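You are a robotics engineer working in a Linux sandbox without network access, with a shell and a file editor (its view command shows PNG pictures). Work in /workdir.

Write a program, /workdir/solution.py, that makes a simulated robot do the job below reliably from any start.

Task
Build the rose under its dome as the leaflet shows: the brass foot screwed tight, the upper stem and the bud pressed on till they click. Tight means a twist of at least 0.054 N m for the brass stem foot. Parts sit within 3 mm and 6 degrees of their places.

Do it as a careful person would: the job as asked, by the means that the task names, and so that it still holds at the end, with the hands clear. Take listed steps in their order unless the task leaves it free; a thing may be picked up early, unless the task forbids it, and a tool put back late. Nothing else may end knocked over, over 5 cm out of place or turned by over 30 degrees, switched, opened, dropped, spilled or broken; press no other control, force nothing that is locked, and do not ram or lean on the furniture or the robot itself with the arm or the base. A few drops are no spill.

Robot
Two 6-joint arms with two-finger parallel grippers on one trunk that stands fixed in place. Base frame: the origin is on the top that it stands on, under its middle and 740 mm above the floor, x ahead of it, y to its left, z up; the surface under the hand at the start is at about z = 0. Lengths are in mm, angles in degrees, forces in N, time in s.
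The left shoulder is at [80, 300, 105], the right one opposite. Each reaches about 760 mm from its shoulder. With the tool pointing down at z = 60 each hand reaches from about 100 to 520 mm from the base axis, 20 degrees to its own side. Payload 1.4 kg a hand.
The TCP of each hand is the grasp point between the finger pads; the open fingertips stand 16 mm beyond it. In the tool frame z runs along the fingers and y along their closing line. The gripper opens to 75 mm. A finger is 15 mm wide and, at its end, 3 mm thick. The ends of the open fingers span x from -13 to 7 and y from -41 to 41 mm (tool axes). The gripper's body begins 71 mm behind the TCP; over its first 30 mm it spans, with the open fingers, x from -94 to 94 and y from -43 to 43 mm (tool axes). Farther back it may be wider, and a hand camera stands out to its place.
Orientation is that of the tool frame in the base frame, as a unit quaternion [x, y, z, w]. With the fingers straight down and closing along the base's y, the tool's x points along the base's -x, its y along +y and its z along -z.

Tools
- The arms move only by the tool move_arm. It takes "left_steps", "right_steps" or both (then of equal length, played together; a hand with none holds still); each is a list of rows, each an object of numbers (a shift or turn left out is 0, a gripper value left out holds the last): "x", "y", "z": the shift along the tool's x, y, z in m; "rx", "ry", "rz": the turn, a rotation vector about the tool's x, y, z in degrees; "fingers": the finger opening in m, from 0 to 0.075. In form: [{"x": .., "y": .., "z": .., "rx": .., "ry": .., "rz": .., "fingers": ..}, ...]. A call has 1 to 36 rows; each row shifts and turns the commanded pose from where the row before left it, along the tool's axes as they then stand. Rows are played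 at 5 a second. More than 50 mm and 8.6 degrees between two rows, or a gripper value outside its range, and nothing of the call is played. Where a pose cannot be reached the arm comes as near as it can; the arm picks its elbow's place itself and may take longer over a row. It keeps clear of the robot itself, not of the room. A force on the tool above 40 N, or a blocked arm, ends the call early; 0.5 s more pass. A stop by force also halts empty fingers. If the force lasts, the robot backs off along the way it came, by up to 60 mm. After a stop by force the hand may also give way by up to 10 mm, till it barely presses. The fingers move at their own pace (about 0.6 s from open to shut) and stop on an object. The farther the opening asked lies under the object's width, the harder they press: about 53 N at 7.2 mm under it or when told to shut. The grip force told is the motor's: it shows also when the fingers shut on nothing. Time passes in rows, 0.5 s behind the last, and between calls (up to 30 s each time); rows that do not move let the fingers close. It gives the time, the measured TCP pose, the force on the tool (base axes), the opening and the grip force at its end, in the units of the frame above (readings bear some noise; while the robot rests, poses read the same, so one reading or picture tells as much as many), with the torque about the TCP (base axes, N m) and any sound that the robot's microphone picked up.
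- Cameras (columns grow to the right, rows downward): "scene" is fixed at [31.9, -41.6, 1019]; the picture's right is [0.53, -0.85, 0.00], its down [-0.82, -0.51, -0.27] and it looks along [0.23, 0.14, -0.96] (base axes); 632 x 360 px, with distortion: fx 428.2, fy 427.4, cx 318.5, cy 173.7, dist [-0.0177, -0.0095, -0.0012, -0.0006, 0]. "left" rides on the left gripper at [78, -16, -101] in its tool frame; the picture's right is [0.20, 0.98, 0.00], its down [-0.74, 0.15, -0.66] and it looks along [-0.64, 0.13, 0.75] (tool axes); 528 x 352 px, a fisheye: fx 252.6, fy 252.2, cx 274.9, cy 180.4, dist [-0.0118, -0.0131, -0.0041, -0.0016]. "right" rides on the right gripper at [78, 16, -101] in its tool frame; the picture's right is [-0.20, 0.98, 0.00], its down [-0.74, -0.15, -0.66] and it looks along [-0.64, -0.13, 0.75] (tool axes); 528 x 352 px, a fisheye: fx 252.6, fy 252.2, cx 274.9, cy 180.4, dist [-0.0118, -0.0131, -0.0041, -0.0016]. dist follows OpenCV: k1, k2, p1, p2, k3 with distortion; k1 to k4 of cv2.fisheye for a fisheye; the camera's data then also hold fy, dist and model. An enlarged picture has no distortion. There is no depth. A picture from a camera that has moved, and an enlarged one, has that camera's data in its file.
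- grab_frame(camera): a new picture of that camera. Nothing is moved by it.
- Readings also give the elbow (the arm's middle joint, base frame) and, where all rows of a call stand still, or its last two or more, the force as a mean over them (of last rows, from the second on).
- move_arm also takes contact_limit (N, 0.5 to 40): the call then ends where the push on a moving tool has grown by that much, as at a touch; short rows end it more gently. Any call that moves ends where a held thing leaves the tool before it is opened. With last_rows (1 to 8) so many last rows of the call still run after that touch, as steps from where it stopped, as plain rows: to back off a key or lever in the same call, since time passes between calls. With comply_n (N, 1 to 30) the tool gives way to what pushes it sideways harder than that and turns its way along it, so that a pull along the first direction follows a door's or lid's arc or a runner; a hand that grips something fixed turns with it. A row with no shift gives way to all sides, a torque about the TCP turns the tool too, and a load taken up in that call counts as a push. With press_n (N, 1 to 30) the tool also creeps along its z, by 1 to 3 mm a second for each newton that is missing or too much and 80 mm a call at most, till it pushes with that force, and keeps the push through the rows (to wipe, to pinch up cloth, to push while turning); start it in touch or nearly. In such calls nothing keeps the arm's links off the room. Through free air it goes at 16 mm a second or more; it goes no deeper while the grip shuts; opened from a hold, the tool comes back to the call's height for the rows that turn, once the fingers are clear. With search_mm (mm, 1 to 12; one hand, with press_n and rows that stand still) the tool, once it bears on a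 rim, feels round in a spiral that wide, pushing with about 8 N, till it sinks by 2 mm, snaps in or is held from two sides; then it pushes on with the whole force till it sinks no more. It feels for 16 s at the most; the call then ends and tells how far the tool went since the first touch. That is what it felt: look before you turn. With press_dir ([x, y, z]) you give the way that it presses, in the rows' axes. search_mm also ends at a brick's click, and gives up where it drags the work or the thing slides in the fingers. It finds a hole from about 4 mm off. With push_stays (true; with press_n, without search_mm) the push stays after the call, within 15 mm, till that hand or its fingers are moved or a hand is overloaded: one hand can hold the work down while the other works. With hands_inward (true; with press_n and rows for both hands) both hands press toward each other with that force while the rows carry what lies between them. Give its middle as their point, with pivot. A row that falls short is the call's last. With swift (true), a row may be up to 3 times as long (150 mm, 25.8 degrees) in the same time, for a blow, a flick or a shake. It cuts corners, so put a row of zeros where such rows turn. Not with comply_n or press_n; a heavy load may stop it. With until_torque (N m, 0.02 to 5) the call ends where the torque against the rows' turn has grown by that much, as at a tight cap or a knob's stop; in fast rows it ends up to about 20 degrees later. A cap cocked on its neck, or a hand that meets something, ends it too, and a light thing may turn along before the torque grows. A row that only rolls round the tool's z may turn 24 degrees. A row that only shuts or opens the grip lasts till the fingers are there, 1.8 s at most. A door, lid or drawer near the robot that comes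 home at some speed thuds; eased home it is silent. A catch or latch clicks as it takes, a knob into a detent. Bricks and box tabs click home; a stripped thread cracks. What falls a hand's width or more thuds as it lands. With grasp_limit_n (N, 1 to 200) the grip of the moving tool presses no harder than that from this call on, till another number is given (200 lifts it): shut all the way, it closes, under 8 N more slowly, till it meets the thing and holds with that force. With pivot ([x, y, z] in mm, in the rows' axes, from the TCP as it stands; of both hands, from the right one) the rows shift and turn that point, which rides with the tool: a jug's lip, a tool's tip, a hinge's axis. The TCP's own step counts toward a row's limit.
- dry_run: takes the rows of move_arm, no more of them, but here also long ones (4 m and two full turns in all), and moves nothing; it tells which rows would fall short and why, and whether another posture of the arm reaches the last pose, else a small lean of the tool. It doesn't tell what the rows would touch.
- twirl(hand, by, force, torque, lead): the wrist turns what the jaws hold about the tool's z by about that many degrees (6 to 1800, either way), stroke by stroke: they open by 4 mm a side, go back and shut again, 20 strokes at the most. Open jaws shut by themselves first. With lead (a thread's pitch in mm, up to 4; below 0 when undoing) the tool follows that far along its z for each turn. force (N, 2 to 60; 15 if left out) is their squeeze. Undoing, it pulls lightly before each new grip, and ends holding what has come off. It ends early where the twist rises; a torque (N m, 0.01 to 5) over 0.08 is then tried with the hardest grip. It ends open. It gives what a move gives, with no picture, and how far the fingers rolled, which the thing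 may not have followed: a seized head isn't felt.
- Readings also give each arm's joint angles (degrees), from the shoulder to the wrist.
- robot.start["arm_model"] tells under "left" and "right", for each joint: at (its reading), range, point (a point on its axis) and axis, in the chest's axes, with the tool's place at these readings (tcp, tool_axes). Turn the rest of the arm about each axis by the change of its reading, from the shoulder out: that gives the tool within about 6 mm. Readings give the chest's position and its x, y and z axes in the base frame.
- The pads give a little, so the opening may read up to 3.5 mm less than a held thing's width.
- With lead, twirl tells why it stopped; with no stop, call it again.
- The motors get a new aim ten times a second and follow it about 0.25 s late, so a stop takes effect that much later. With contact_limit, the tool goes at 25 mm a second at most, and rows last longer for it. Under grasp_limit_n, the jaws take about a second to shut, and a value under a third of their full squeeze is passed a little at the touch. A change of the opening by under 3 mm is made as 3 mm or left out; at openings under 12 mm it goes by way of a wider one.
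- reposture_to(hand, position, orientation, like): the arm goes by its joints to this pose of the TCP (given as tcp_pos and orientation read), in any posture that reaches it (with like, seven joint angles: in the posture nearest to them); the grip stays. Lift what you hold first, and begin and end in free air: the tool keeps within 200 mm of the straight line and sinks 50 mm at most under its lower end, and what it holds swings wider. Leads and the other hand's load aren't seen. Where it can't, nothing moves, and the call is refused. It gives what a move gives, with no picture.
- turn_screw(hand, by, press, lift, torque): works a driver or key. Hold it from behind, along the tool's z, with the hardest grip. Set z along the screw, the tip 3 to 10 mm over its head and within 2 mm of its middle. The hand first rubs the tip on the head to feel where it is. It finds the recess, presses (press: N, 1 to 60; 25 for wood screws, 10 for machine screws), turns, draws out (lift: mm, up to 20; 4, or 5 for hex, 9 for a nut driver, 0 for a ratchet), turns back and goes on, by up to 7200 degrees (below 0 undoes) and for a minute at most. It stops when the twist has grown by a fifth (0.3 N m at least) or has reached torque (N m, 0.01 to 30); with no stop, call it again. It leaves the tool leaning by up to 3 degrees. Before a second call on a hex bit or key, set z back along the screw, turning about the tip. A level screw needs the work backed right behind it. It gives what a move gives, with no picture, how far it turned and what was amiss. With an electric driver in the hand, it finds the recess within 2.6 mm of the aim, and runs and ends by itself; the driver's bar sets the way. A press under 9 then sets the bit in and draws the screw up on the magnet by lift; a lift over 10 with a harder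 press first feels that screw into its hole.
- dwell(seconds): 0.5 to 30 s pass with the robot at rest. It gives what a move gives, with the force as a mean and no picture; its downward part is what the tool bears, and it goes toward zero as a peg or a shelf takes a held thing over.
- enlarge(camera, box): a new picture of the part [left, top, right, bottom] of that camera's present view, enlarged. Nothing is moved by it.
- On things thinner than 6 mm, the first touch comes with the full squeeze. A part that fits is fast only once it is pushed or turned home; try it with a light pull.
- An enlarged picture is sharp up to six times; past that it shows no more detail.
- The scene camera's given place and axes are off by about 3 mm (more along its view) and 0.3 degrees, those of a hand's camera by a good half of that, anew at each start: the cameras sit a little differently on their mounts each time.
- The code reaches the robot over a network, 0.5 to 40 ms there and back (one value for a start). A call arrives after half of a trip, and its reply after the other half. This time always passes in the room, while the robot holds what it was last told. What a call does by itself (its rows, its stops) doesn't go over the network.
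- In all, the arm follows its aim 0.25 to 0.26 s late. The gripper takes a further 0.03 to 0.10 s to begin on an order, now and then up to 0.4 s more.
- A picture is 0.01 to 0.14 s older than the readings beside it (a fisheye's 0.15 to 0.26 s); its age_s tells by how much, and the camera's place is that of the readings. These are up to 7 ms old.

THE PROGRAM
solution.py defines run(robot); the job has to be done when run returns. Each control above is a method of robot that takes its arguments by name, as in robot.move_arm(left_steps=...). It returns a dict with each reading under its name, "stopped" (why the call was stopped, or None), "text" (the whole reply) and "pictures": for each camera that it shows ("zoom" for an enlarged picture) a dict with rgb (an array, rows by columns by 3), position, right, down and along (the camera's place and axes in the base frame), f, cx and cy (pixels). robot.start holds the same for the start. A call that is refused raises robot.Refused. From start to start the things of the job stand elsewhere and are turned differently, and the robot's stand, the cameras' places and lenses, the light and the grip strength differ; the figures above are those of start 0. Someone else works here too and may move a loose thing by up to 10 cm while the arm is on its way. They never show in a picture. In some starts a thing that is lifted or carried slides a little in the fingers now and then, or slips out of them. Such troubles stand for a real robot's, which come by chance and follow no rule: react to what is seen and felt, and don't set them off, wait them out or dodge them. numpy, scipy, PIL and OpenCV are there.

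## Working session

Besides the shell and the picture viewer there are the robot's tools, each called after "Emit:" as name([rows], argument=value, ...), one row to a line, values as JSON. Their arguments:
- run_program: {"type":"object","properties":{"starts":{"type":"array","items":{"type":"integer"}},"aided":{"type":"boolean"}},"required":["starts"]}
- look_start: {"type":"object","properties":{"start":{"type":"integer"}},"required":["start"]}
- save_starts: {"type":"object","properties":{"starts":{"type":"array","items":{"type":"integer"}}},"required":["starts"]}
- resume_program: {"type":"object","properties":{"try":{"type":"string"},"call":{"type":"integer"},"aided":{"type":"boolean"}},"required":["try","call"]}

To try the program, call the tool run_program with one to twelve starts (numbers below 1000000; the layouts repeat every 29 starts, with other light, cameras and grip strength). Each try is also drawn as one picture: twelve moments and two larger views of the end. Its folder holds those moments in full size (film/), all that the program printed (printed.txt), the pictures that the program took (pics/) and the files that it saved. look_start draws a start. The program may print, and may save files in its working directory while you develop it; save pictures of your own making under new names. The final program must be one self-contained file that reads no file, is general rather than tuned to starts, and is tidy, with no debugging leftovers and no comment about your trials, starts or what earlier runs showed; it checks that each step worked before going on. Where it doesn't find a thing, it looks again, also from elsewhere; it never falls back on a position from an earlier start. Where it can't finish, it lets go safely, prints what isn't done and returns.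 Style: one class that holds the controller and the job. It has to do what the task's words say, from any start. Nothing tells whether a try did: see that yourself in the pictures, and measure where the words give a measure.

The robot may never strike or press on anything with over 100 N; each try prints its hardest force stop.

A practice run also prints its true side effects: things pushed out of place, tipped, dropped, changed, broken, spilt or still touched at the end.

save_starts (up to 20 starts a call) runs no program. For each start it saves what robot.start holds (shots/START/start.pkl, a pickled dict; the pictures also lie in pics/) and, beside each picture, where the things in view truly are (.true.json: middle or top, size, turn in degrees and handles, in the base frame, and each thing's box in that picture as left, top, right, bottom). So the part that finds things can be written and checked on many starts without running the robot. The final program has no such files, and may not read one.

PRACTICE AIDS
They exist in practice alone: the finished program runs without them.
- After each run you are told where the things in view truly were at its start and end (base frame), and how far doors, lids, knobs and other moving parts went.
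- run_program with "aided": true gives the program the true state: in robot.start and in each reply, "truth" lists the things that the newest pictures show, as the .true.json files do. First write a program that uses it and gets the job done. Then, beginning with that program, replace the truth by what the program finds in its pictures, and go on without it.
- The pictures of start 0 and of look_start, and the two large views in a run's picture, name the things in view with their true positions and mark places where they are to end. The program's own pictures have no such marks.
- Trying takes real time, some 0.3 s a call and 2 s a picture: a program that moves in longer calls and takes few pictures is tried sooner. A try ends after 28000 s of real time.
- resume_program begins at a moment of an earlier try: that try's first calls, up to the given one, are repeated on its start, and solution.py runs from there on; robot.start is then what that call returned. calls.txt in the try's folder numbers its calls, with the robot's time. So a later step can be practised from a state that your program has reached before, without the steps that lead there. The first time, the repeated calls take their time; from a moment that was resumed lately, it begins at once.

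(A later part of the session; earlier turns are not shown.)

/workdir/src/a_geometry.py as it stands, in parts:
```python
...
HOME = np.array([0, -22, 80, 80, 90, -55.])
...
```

View /workdir/tmp/m1.png

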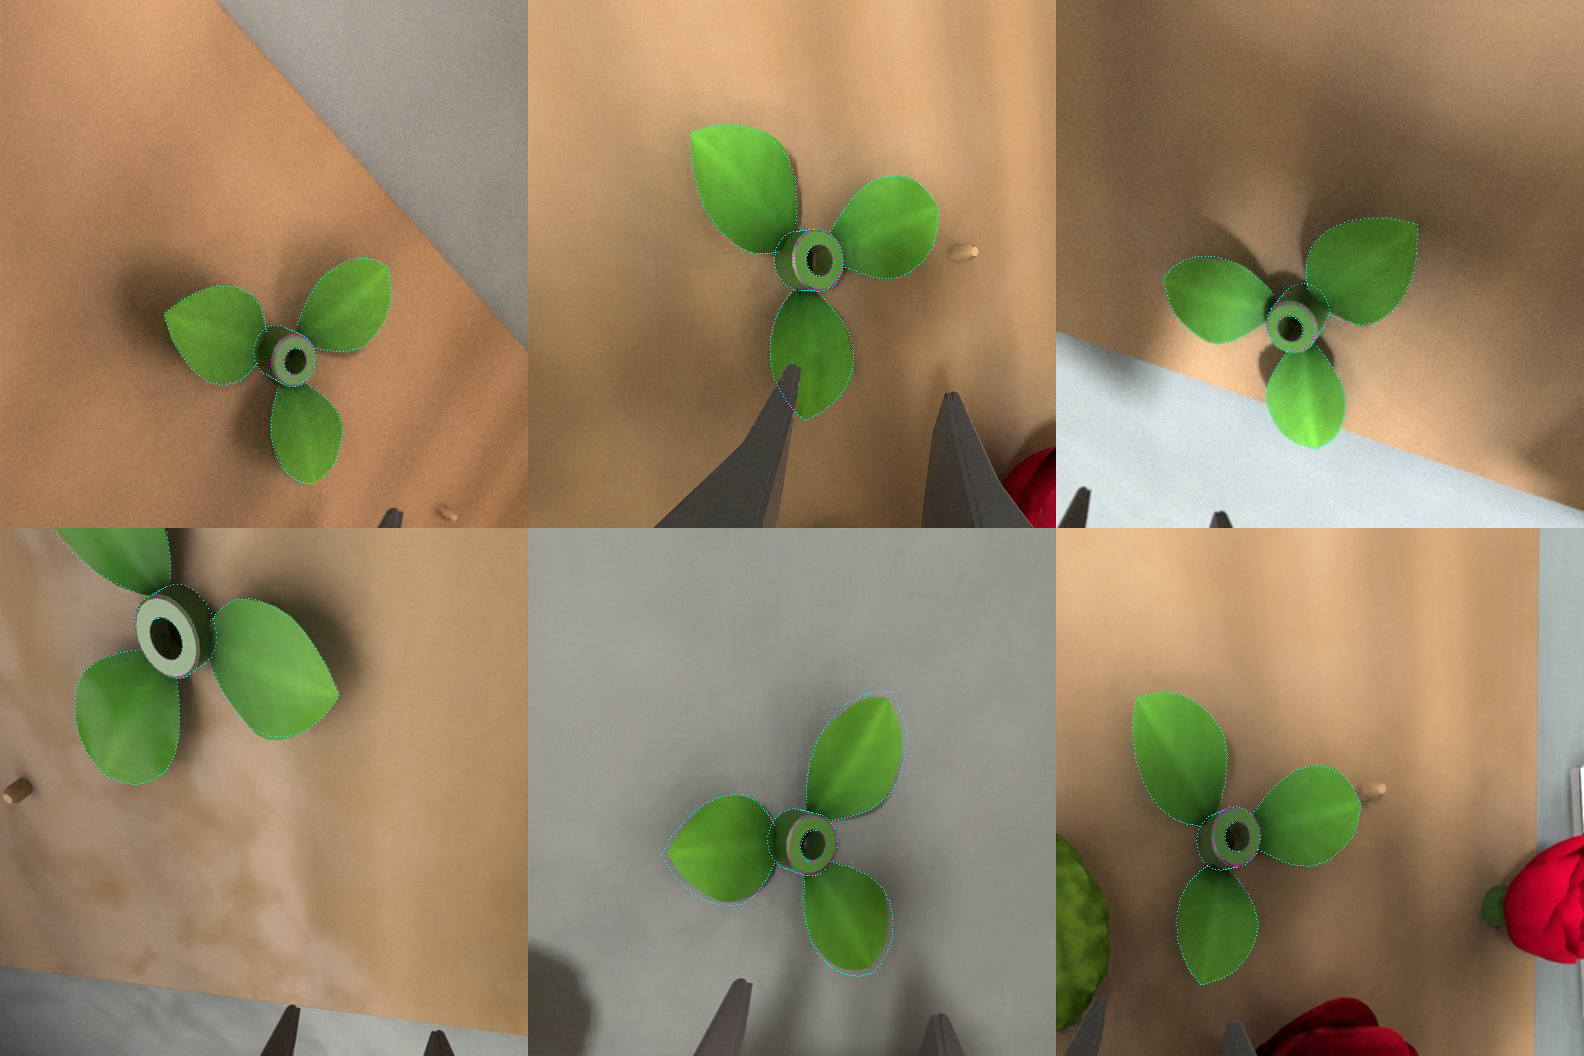

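```bash
cd /workdir
grep -l stroke runs/*/printed.txt; for f in $(grep -l stroke runs/*/printed.txt); do echo $f; cut -c1-230 $f | head -32; done; ls runs | head -40 | tr '\n' ' '
```

```text
runs/023_start9/printed.txt
runs/024_start9/printed.txt
runs/023_start9/printed.txt
['clock: 572.9', 'left_tcp_pos: [308.3, 51.0, 73.0]', 'left_orientation: [0.045, 0.998, -0.031, -0.022]', 'left_ft_force: [-0.2, 0.1, 0.4]', 'left_mean force: [0.22, 0.12, 0.12]', 'left_moment: [0.08, -0.01, -0.05]', 'left_grip_wi
[ 0.41 -0.03  3.94] [40.04 25.96 84.95 68.63 89.66 30.7 ]
['clock: 586.8', 'left_tcp_pos: [307.2, 54.0, 72.6]', 'left_orientation: [0.131, 0.991, -0.031, -0.019]', 'left_ft_force: [0.1, 0.1, 0.1]', 'left_mean force: [0.94, -0.54, 0.38]', 'left_moment: [0.04, 0.0, -0.04]', 'left_grip_widt
[0.28 0.   4.14] [40.9  26.15 84.61 68.72 89.97 21.63]
['clock: 633.3', 'left_tcp_pos: [302.8, 57.7, 58.5]', 'left_orientation: [0.58, 0.814, -0.027, -0.008]', 'left_ft_force: [-0.9, 1.6, 0.1]', 'left_mean force: [-0.95, 1.14, -0.23]', 'left_moment: [0.01, -0.04, -0.08]', 'left_grip_w
[ -0.14   0.82 -12.74] [ 47.5   25.91  87.7   66.24  90.92 -27.68]
['clock: 703.3', 'left_tcp_pos: [303.4, 58.1, 47.9]', 'left_orientation: [0.994, 0.106, -0.015, 0.0]', 'left_ft_force: [0.3, -0.1, 4.0]', 'left_mean force: [0.44, -0.54, 4.28]', 'left_moment: [-0.05, 0.1, -0.01]', 'left_grip_width
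[ -1.55   0.06 -18.87] [  51.75   13.81  106.55   60.08   92.71 -120.29]
runs/024_start9/printed.txt
[-160. -150. -140. -130. -120. -110. -100.  -90.  -80.  -70.  -60.  -50.  -40.  -30.  -20.  -10.    0.   10.   20.   30.   40.   50.   60.   70.]
now 0.5065239946359358
243   573 stroke 160.51 miss [ 1.76 -0.35  0.71] lag [-0.72 -0.98  0.62 -0.78 -0.26 -1.1 ] M [0.05, -0.05, 0.05] F [2.8, -3.3, 3.4]
249   588    z [0.15 0.26 3.83] foot [310.0, 50.0, 77.0] yaw -49.0 tilt 0 plinth [310.0, 50.0, 32.0] yaw -90.0 tilt 0
254   610 stroke 230.00 miss [ 1.11 -0.44 -0.29] lag [-0.62 -0.45 -0.11  0.   -0.73 -1.15] M [0.09, -0.06, 0.04] F [1.2, -2.4, 2.9]
260   626    z [ 0.04 -0.01  3.61] foot [310.0, 50.0, 76.0] yaw 88.0 tilt 0 plinth [310.0, 50.0, 32.0] yaw -90.0 tilt 0
267   653 stroke 230.00 miss [ 0.44 -0.61 -0.28] lag [-0.66 -0.39 -0.13 -0.16 -0.54 -1.06] M [0.02, -0.04, 0.07] F [2.0, -2.3, 2.5]
273   668    z [0.13 0.11 2.69] foot [310.0, 49.0, 75.0] yaw -138.0 tilt 0 plinth [310.0, 49.0, 32.0] yaw -90.0 tilt 0
279   693 stroke 230.00 miss [ 0.54 -0.87  0.02] lag [-0.73 -0.48  0.11 -0.41 -0.57 -1.16] M [0.09, 0.13, 0.07] F [4.6, -4.8, 3.2]
285   708    z [ 0.11 -0.    2.21] foot [310.0, 49.0, 75.0] yaw -2.0 tilt 0 plinth [310.0, 49.0, 32.0] yaw -90.0 tilt 0
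289   728 stroke 230.00 miss [ 1.61 -0.29  0.12] lag [-0.83 -0.53  0.19 -0.49  0.11 -1.34] M [0.05, 0.02, 0.02] F [1.9, -4.0, 2.3]
295   744    z [ 0.33 -0.14  1.68] foot [310.0, 49.0, 74.0] yaw 133.0 tilt 0 plinth [310.0, 49.0, 32.0] yaw -90.0 tilt 0
300   766 stroke 230.00 miss [ 1.33 -0.18  0.26] lag [-0.92 -0.16 -0.27 -0.14  0.05 -1.21] M [0.01, 0.04, 0.02] F [2.0, -2.0, 1.8]
306   781    z [-0.01  0.03  1.05] foot [310.0, 49.0, 74.0] yaw -94.0 tilt 0 plinth [310.0, 49.0, 32.0] yaw -90.0 tilt 0
310   801 stroke 230.00 miss [ 0.27 -0.5  -0.26] lag [-0.97 -0.19 -0.29 -0.1   0.34 -2.14] M [-0.02, -0.1, 0.19] F [2.8, -4.6, 2.2]
316   816    z [0.08 0.23 0.25] foot [311.0, 49.0, 73.0] yaw 101.0 tilt 0 plinth [311.0, 49.0, 32.0] yaw -91.0 tilt 0
Traceback (most recent call last):
  File "solution.py", line 1302, in run
    T=b.circle(h,now,lo,z,0,push=3,sink=(now-lo)/360)
  File "solution.py", line 1173, in circle
    self.follow(hand, solve_joints(hand, poses), learn=not self.held[hand], push=push)
    ~~~~~~~~~~~^^^^^^^^^^^^^^^^^^^^^^^^^^^^^^^^^^^^^^^^^^^^^^^^^^^^^^^^^^^^^^^^^^^^^^^
  File "solution.py", line 1289, in follow
    dirs=self.lead(hand,path)[1]; q0=self.links(hand); r=_follow(self,hand,path,*a,**k)
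                                                         ~~~~~~~^^^^^^^^^^^^^^^^^^^^^^^
  File "solution.py", line 787, in follow
    text = self.play(hand, aims, opening)
  File "solution.py", line 752, in play
    raise RuntimeError('the %s arm was stopped: %s' % (hand, reply['stopped'] or 'out of reach'))
RuntimeError: the left arm was stopped: stopped in row 9 (left hand): the held thing left the tool; the commanded pose is now the measured one
002_start0 003_start0 004_start0 005_start0 006_start0 007_start4 008_start4 008_start9 009_start0 010_start0 011_start0 012_start0 013_start0 013_start9 014_start9 015_start9 016_start9 017_start9 018_start9 019_start9 020_start9 021_start9 022_start9 023_start9 024_start9 025_start9 026_start9 027_start9 028_start9 029_start9 030_start9 031_start9 032_start9 033_start9 034_start9 035_start9 036_start9 037_start9 038_start30 038_start34 
```

```bash
cd /workdir; for r in 031 032 033 035 036; do echo == $r; awk '/^def tr\(b/{f=1} f' runs/${r}_start9/solution.py | sed -n '/^def run/,$p' | cut -c1-260 | head -24; cut -c1-170 runs/${r}_start9/printed.txt | tail -14; done 2>&1 | head -170
```

```text
== 031
def run(robot):
    b=restore(robot,'/workdir/runs/024_start9/cp_s6.pk'); n='foot'; h='left'
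    try:
        fresh(b); b.let_go(h,30,60); warm(b,h)
        b.built.append(n); b.set_plinth(b.things['plinth'])
        n='leaf'; b.things[n]=pose(turn(2,76),[249,300,9])
        spins=np.arange(0,360,10); grasps=[(t,90+60*np.arange(6),.3*t) for t in PARTS[n].tilts]
        p=b.plan(n,grasps,(b.seat(n)@pose(turn(2,spins)),np.zeros(len(spins))),(0,34)); h=p.hand
        b.pick(h,n,p.grasp); b.go_to(h,b.tool_for(h,b.seat(n,34),p.tool)); b.align(h,p.tool,25); b.checkpoint('leafover')
        lower(b,h,p.tool)
        b.measure_plinth(h,[b.measure_load(h,.5)]); print(b.offset(h),tr(b,n,'plinth'))
        b.let_go(h,24,30); b.measure(h,n,3); print((inverse(b.seat(n))@b.things[n])[:3,3],tr(b,n,'plinth')); b.built.append(n); b.checkpoint('leaf')
    except Exception: traceback.print_exc(file=sys.stdout)
[0.24 0.48 0.55] leaf [308.0, 57.0, 88.0] z[81.0, 96.0] yaw 112.0 tilt 0; plinth [311.0, 49.0, 32.0] z[9.0, 54.0] yaw -91.0 tilt 0;
Traceback (most recent call last):
  File "solution.py", line 1331, in run
    b.let_go(h,24,30); b.measure(h,n,3); print((inverse(b.seat(n))@b.things[n])[:3,3],tr(b,n,'plinth')); b.built.append(n); b.checkpoint('leaf')
    ~~~~~~~~^^^^^^^^^
  File "solution.py", line 1151, in let_go
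    self.grip(hand, opening)
    ~~~~~~~~~^^^^^^^^^^^^^^^
  File "solution.py", line 870, in grip
    self.play(hand, [self.aim[hand]] * 3, opening, grasp_limit_n=force)
    ~~~~~~~~~^^^^^^^^^^^^^^^^^^^^^^^^^^^^^^^^^^^^^^^^^^^^^^^^^^^^^^^^^^
  File "solution.py", line 761, in play
    raise RuntimeError('the %s arm was stopped: %s' % (hand, reply['stopped'] or 'out of reach'))
RuntimeError: the left arm was stopped: stopped in row 1 (left hand): the force on the tool passed its limit at 40 N (the readings are from after the stop); the commanded
== 032
def run(robot):
    b=restore(robot,'/workdir/runs/031_start9/cp_leafover.pk'); n='leaf'; h='left'
    try:
        spun=b.tool(h)
        lower(b,h,spun,5)
        b.held[h]=None; b.relax(h); b.grip(h,19,8); b.slide(h,shifted(b.tool(h),8*UP),2); b.grip(h,30);  b.slide(h,shifted(b.tool(h),25*UP),5); b.things[n]=b.seat(n)
        b.measure(h,n,3); print((inverse(b.seat(n))@b.things[n])[:3,3],tr(b,n,'plinth')); b.built.append(n); b.set_plinth(b.things['plinth']); b.checkpoint('leaf')
        n='stem'
        p=b.plan_standing(n)
        if not p: p=b.plan_turning(n); b.move_part(n,p); b.measure(p.hand,n); b.checkpoint('turned'); p=b.plan_standing(n)
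        b.lookout(HANDS[p.hand=='left'],0,30); warm(b,p.hand) if p.hand=='right' else 0
        b.move_part(n,p); b.things[n]=pose(None,p.target[:3,3]*[1,1,0]+9*UP); b.measure(p.hand,n); print(tr(b,n)); b.checkpoint('stood')
    except Exception: traceback.print_exc(file=sys.stdout)
359   908   down leaf push 0 [-0.54  0.53 14.07] ft [0.6, 1.2, -0.1] w 13.40
360   911   down leaf push 0 [ 0.12 -0.26 11.28] ft [-1.5, 1.0, -0.4] w 13.40
361   914   down leaf push 0 [-0.89  0.49  9.12] ft [3.1, -3.5, 1.7] w 13.40
362   916   down leaf push 0 [-0.92  0.07  5.58] ft [0.4, 0.2, 1.1] w 13.40
363   919   down leaf push 0 [-0.62  0.43  2.96] ft [-0.2, -0.2, 0.9] w 13.40
[-0.83  0.24  1.36] leaf [308.0, 57.0, 88.0] z[81.0, 95.0] yaw 114.0 tilt 0; plinth [311.0, 49.0, 32.0] z[9.0, 54.0] yaw -91.0 tilt 0;
369   929 plan stem ('right', np.float64(8.6), 'tilt 62 pick 12.7 place 16.6 pen 2.6', array([ 315.  , -225.  ,    9.97]), array([0.14, 0.  , 0.99]))
[[ 0.54  0.56  0.89  1.13  1.3   0.96]
 [ 0.    0.15 -0.02 -0.    0.    0.  ]
 [ 0.   -0.07 -0.03 -0.    0.    0.  ]
 [ 0.02 -0.01 -0.05 -0.04 -0.02  0.01]]
388   978 gripped stem 15.70 25.40 miss [0.32 0.38 0.01]
396   999 down stem [ 1.49 -0.29 -0.05] [-0.2, -0.3, 2.1]
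stem [313.0, -227.0, 31.0] z[9.0, 53.0] yaw -166.0 tilt 0;
== 033
def run(robot):
    b=restore(robot,'/workdir/runs/032_start9/cp_stood.pk'); n='stem'
    try:
        b.things[n]=pose(None,b.things[n][:3,3])
        p=b.plan_mounting(n); h=p.hand
        b.pick(h,n,p.grasp); b.go_to(h,b.tool_for(h,b.seat(n,24),p.tool)); b.align(h,p.tool,14); b.checkpoint('over')
        lower(b,h,p.tool,.5,2); print(tr(b,n)); b.checkpoint('onpin')
        for push in (4,8,12,16,20,25,30):
            b.step_down(h,p.tool,.3,push=push); b.take(h); print(tr(b,n,'plinth'),b.joints(h))
        b.relax(h)
        b.measure_plinth(h,[b.measure_load(h,.5)]); print(b.offset(h))
        b.let_go(h,32); b.measure(h,n,3); print((inverse(b.seat(n))@b.things[n])[:3,3],tr(b,n,'plinth')); b.built.append(n); b.set_plinth(b.things['plinth']); b.checkpoint('stem')
    except Exception: traceback.print_exc(file=sys.stdout)
446  1100   down stem push 8 [-0.71  0.99  0.05] ft [-2.3, -2.7, 8.8] w 16.00
stem [311.0, 49.0, 115.0] z[93.0, 137.0] yaw -133.0 tilt 0; plinth [311.0, 49.0, 32.0] z[9.0, 54.0] yaw -91.0 tilt 0; [54.1  30.39 65.17 67.35 89.73  0.85]
448  1103   down stem push 12 [-0.91  0.35 -0.72] ft [0.5, -0.3, 14.1] w 16.00
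stem [311.0, 49.0, 115.0] z[93.0, 137.0] yaw -136.0 tilt 1; plinth [311.0, 49.0, 32.0] z[9.0, 54.0] yaw -91.0 tilt 0; [54.12 30.44 65.24 67.45 90.73  4.35]
450  1105   down stem push 16 [-1.02 -0.53 -1.3 ] ft [-2.5, -2.4, 16.9] w 16.00
stem [311.0, 49.0, 115.0] z[92.0, 137.0] yaw -139.0 tilt 1; plinth [311.0, 49.0, 32.0] z[9.0, 54.0] yaw -91.0 tilt 0; [54.05 30.5  65.26 67.64 91.26  6.56]
452  1108   down stem push 20 [-1.31  0.2  -2.06] ft [-2.5, -0.8, 22.2] w 16.00
stem [311.0, 49.0, 115.0] z[92.0, 137.0] yaw -137.0 tilt 1; plinth [311.0, 49.0, 32.0] z[9.0, 54.0] yaw -91.0 tilt 0; [54.14 30.56 65.33 67.44 90.73  4.45]
454  1110   down stem push 25 [-2.89 -1.4  -8.51] ft [-2.0, -1.3, 22.1] w 16.00
stem [311.0, 49.0, 114.0] z[92.0, 136.0] yaw -136.0 tilt 1; plinth [311.0, 49.0, 32.0] z[9.0, 54.0] yaw -91.0 tilt 0; [54.15 31.22 65.69 67.53 90.39  3.49]
456  1113   down stem push 30 [-3.07 -2.67 -9.43] ft [0.2, 2.6, 27.4] w 16.00
stem [311.0, 49.0, 114.0] z[91.0, 136.0] yaw -136.0 tilt 1; plinth [311.0, 49.0, 32.0] z[9.0, 54.0] yaw -91.0 tilt 0; [54.13 29.42 68.77 65.14 90.64  3.98]
[ 0.2   0.33 -0.12]
[-1.18  1.21 -0.52] stem [311.0, 49.0, 114.0] z[92.0, 136.0] yaw -136.0 tilt 0; plinth [311.0, 49.0, 32.0] z[9.0, 54.0] yaw -91.0 tilt 0;
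== 035
def run(robot):
    b=restore(robot,'/workdir/runs/034_start9/cp_cupheld.pk'); n='cup'; h='left'
    try:
        G=b.held[h][1].copy(); G[:3,3]=[7.9,-.4,29.2]; G[:3,:3]=swing(G[:3,2],[-.31,0,-.95])@G[:3,:3]; b.held[h]=n,G
        spins=np.arange(0,360,10); P=b.seat(n)@pose(turn(2,spins))@inverse(G); s=b.rate(h,P,(0,30),opening=75,load=None); spun=P[s.argmax()]
        b.go_to(h,b.tool_for(h,b.seat(n,30),spun)); b.align(h,spun,20); b.checkpoint('over')
        lower(b,h,spun,-1,4); b.measure_plinth(h,[b.measure_load(h,.5)]); print(b.offset(h),tr(b,n))
        b.let_go(h,75); b.measure(h,n,3); print((inverse(b.seat(n))@b.things[n])[:3,3],tr(b,n,'plinth')); b.built.append(n); b.set_plinth(b.things['plinth']); b.checkpoint('cup')
        n='bud'; p=b.plan_mounting(n); h=p.hand
        b.pick(h,n,p.grasp); b.go_to(h,b.tool_for(h,b.seat(n,40),p.tool)); b.align(h,p.tool,30); b.align(h,p.tool,14); b.checkpoint('budover')
        lower(b,h,p.tool,.5,2); print(tr(b,n)); b.checkpoint('onpin')
    except Exception: traceback.print_exc(file=sys.stdout)
512  1214   down cup push 2 [ 0.55 -0.37 -0.38] ft [0.5, -0.9, 1.3] w 57.70
513  1217   down cup push 0 [ 0.24 -0.04 -0.77] ft [1.8, -1.7, 1.6] w 57.70
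514  1219   down cup push 1 [ 0.2  -0.31 -0.55] ft [-0.6, -1.2, 4.8] w 57.70
515  1222   down cup push 2 [ 0.15 -0.58 -0.79] ft [-1.3, 0.2, 3.9] w 57.70
516  1224   down cup push 2 [ 1.08 -0.39 -0.99] ft [-1.4, -0.6, 5.4] w 57.70
517  1227   down cup push 2 [ 0.82 -0.59 -0.76] ft [-2.0, 1.4, 3.6] w 57.70
[ 0.71 -0.39 -0.95] cup [310.0, 49.0, 133.0] z[120.0, 147.0] yaw 44.0 tilt 0;
[ 0.69  0.27 -1.2 ] cup [310.0, 49.0, 133.0] z[120.0, 147.0] yaw 44.0 tilt 0; plinth [311.0, 49.0, 32.0] z[9.0, 54.0] yaw -91.0 tilt 0;
523  1233 plan bud None
Traceback (most recent call last):
  File "solution.py", line 1331, in run
    n='bud'; p=b.plan_mounting(n); h=p.hand
                                     ^^^^^^
AttributeError: 'NoneType' object has no attribute 'hand'
== 036
def run(robot):
    b=restore(robot,'/workdir/runs/035_start9/cp_cup.pk')
    try:
        n='bud'; p=b.plan_mounting(n); h=p.hand
        if not robot: return
        b.pick(h,n,p.grasp); b.go_to(h,b.tool_for(h,b.seat(n,40),p.tool)); b.align(h,p.tool,30); b.align(h,p.tool,14); b.checkpoint('budover')
        lower(b,h,p.tool,.5,2); print(tr(b,n)); b.checkpoint('onpin')
        b.relax(h); q=b.joints(h); a0=b.aim[h]-b.biased[h]; f0=0
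        for f in (10,15,20,25,30,35):
            t=b.play(h,[a0+b.bias(h,q,x) for x in list(np.linspace(f0,f,5)[1:])+[f]*2]); f0=f
            b.take(h); print(f,'snap' in t,b.readings[h+'_ft_force'],b.offset(h),tr(b,n,'plinth'))
            if 'snap' in t: break
        b.play(h,[a0+b.bias(h,q,x) for x in np.linspace(f0,0,8)]);  b.relax(h)
        b.measure_plinth(h,[b.measure_load(h,.5)]); print(b.offset(h))
        b.let_go(h,50); b.measure(h,n,3); print((inverse(b.seat(n))@b.things[n])[:3,3],tr(b,n,'plinth')); b.built.append(n); b.set_plinth(b.things['plinth']); b.checkpoint('bud')
    except Exception: traceback.print_exc(file=sys.stdout)
555  1290   down bud push 0 [-0.58 -0.65 10.47] ft [0.0, -1.1, 0.4] w 36.40
556  1292   down bud push 0 [-0.02  0.23  9.16] ft [-0.5, -1.1, 1.8] w 36.40
557  1294   down bud push 0 [-0.52  0.28  7.17] ft [-3.0, 1.6, 0.7] w 36.40
558  1297   down bud push 0 [-1.08  0.98  5.84] ft [0.5, -2.3, 4.1] w 36.40
559  1300   down bud push 0 [-1.27  1.44  3.25] ft [2.4, -3.9, 2.2] w 36.40
560  1302   down bud push 0 [-1.52  1.03  2.88] ft [-2.5, 0.2, 1.4] w 36.40
561  1305   down bud push 1 [-1.26  1.03  2.81] ft [-2.5, 2.0, 1.8] w 36.40
562  1307   down bud push 2 [-1.32  0.7   2.64] ft [-3.2, 2.3, 2.4] w 36.40
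bud [311.0, 49.0, 148.0] z[127.0, 168.0] yaw -128.0 tilt 0;
10 False [-0.6, 0.0, 9.6] [-1.73 -0.14  2.02] bud [311.0, 49.0, 148.0] z[127.0, 168.0] yaw -128.0 tilt 0; plinth [311.0, 49.0, 32.0] z[9.0, 54.0] yaw -91.0 tilt 0;
15 False [-0.3, 0.1, 14.8] [-0.72  1.38  1.42] bud [311.0, 49.0, 148.0] z[127.0, 168.0] yaw -128.0 tilt 0; plinth [311.0, 49.0, 32.0] z[9.0, 54.0] yaw -91.0 tilt 0;
20 True [-0.2, 0.6, 18.1] [-1.38  1.45 -0.17] bud [311.0, 49.0, 147.0] z[126.0, 167.0] yaw -128.0 tilt 0; plinth [311.0, 49.0, 32.0] z[9.0, 54.0] yaw -91.0 tilt 0;
[-1.66  0.86  2.05]
[-1.23  0.56  2.21] bud [311.0, 49.0, 147.0] z[126.0, 167.0] yaw -128.0 tilt 0; plinth [311.0, 49.0, 32.0] z[9.0, 54.0] yaw -91.0 tilt 0;
```

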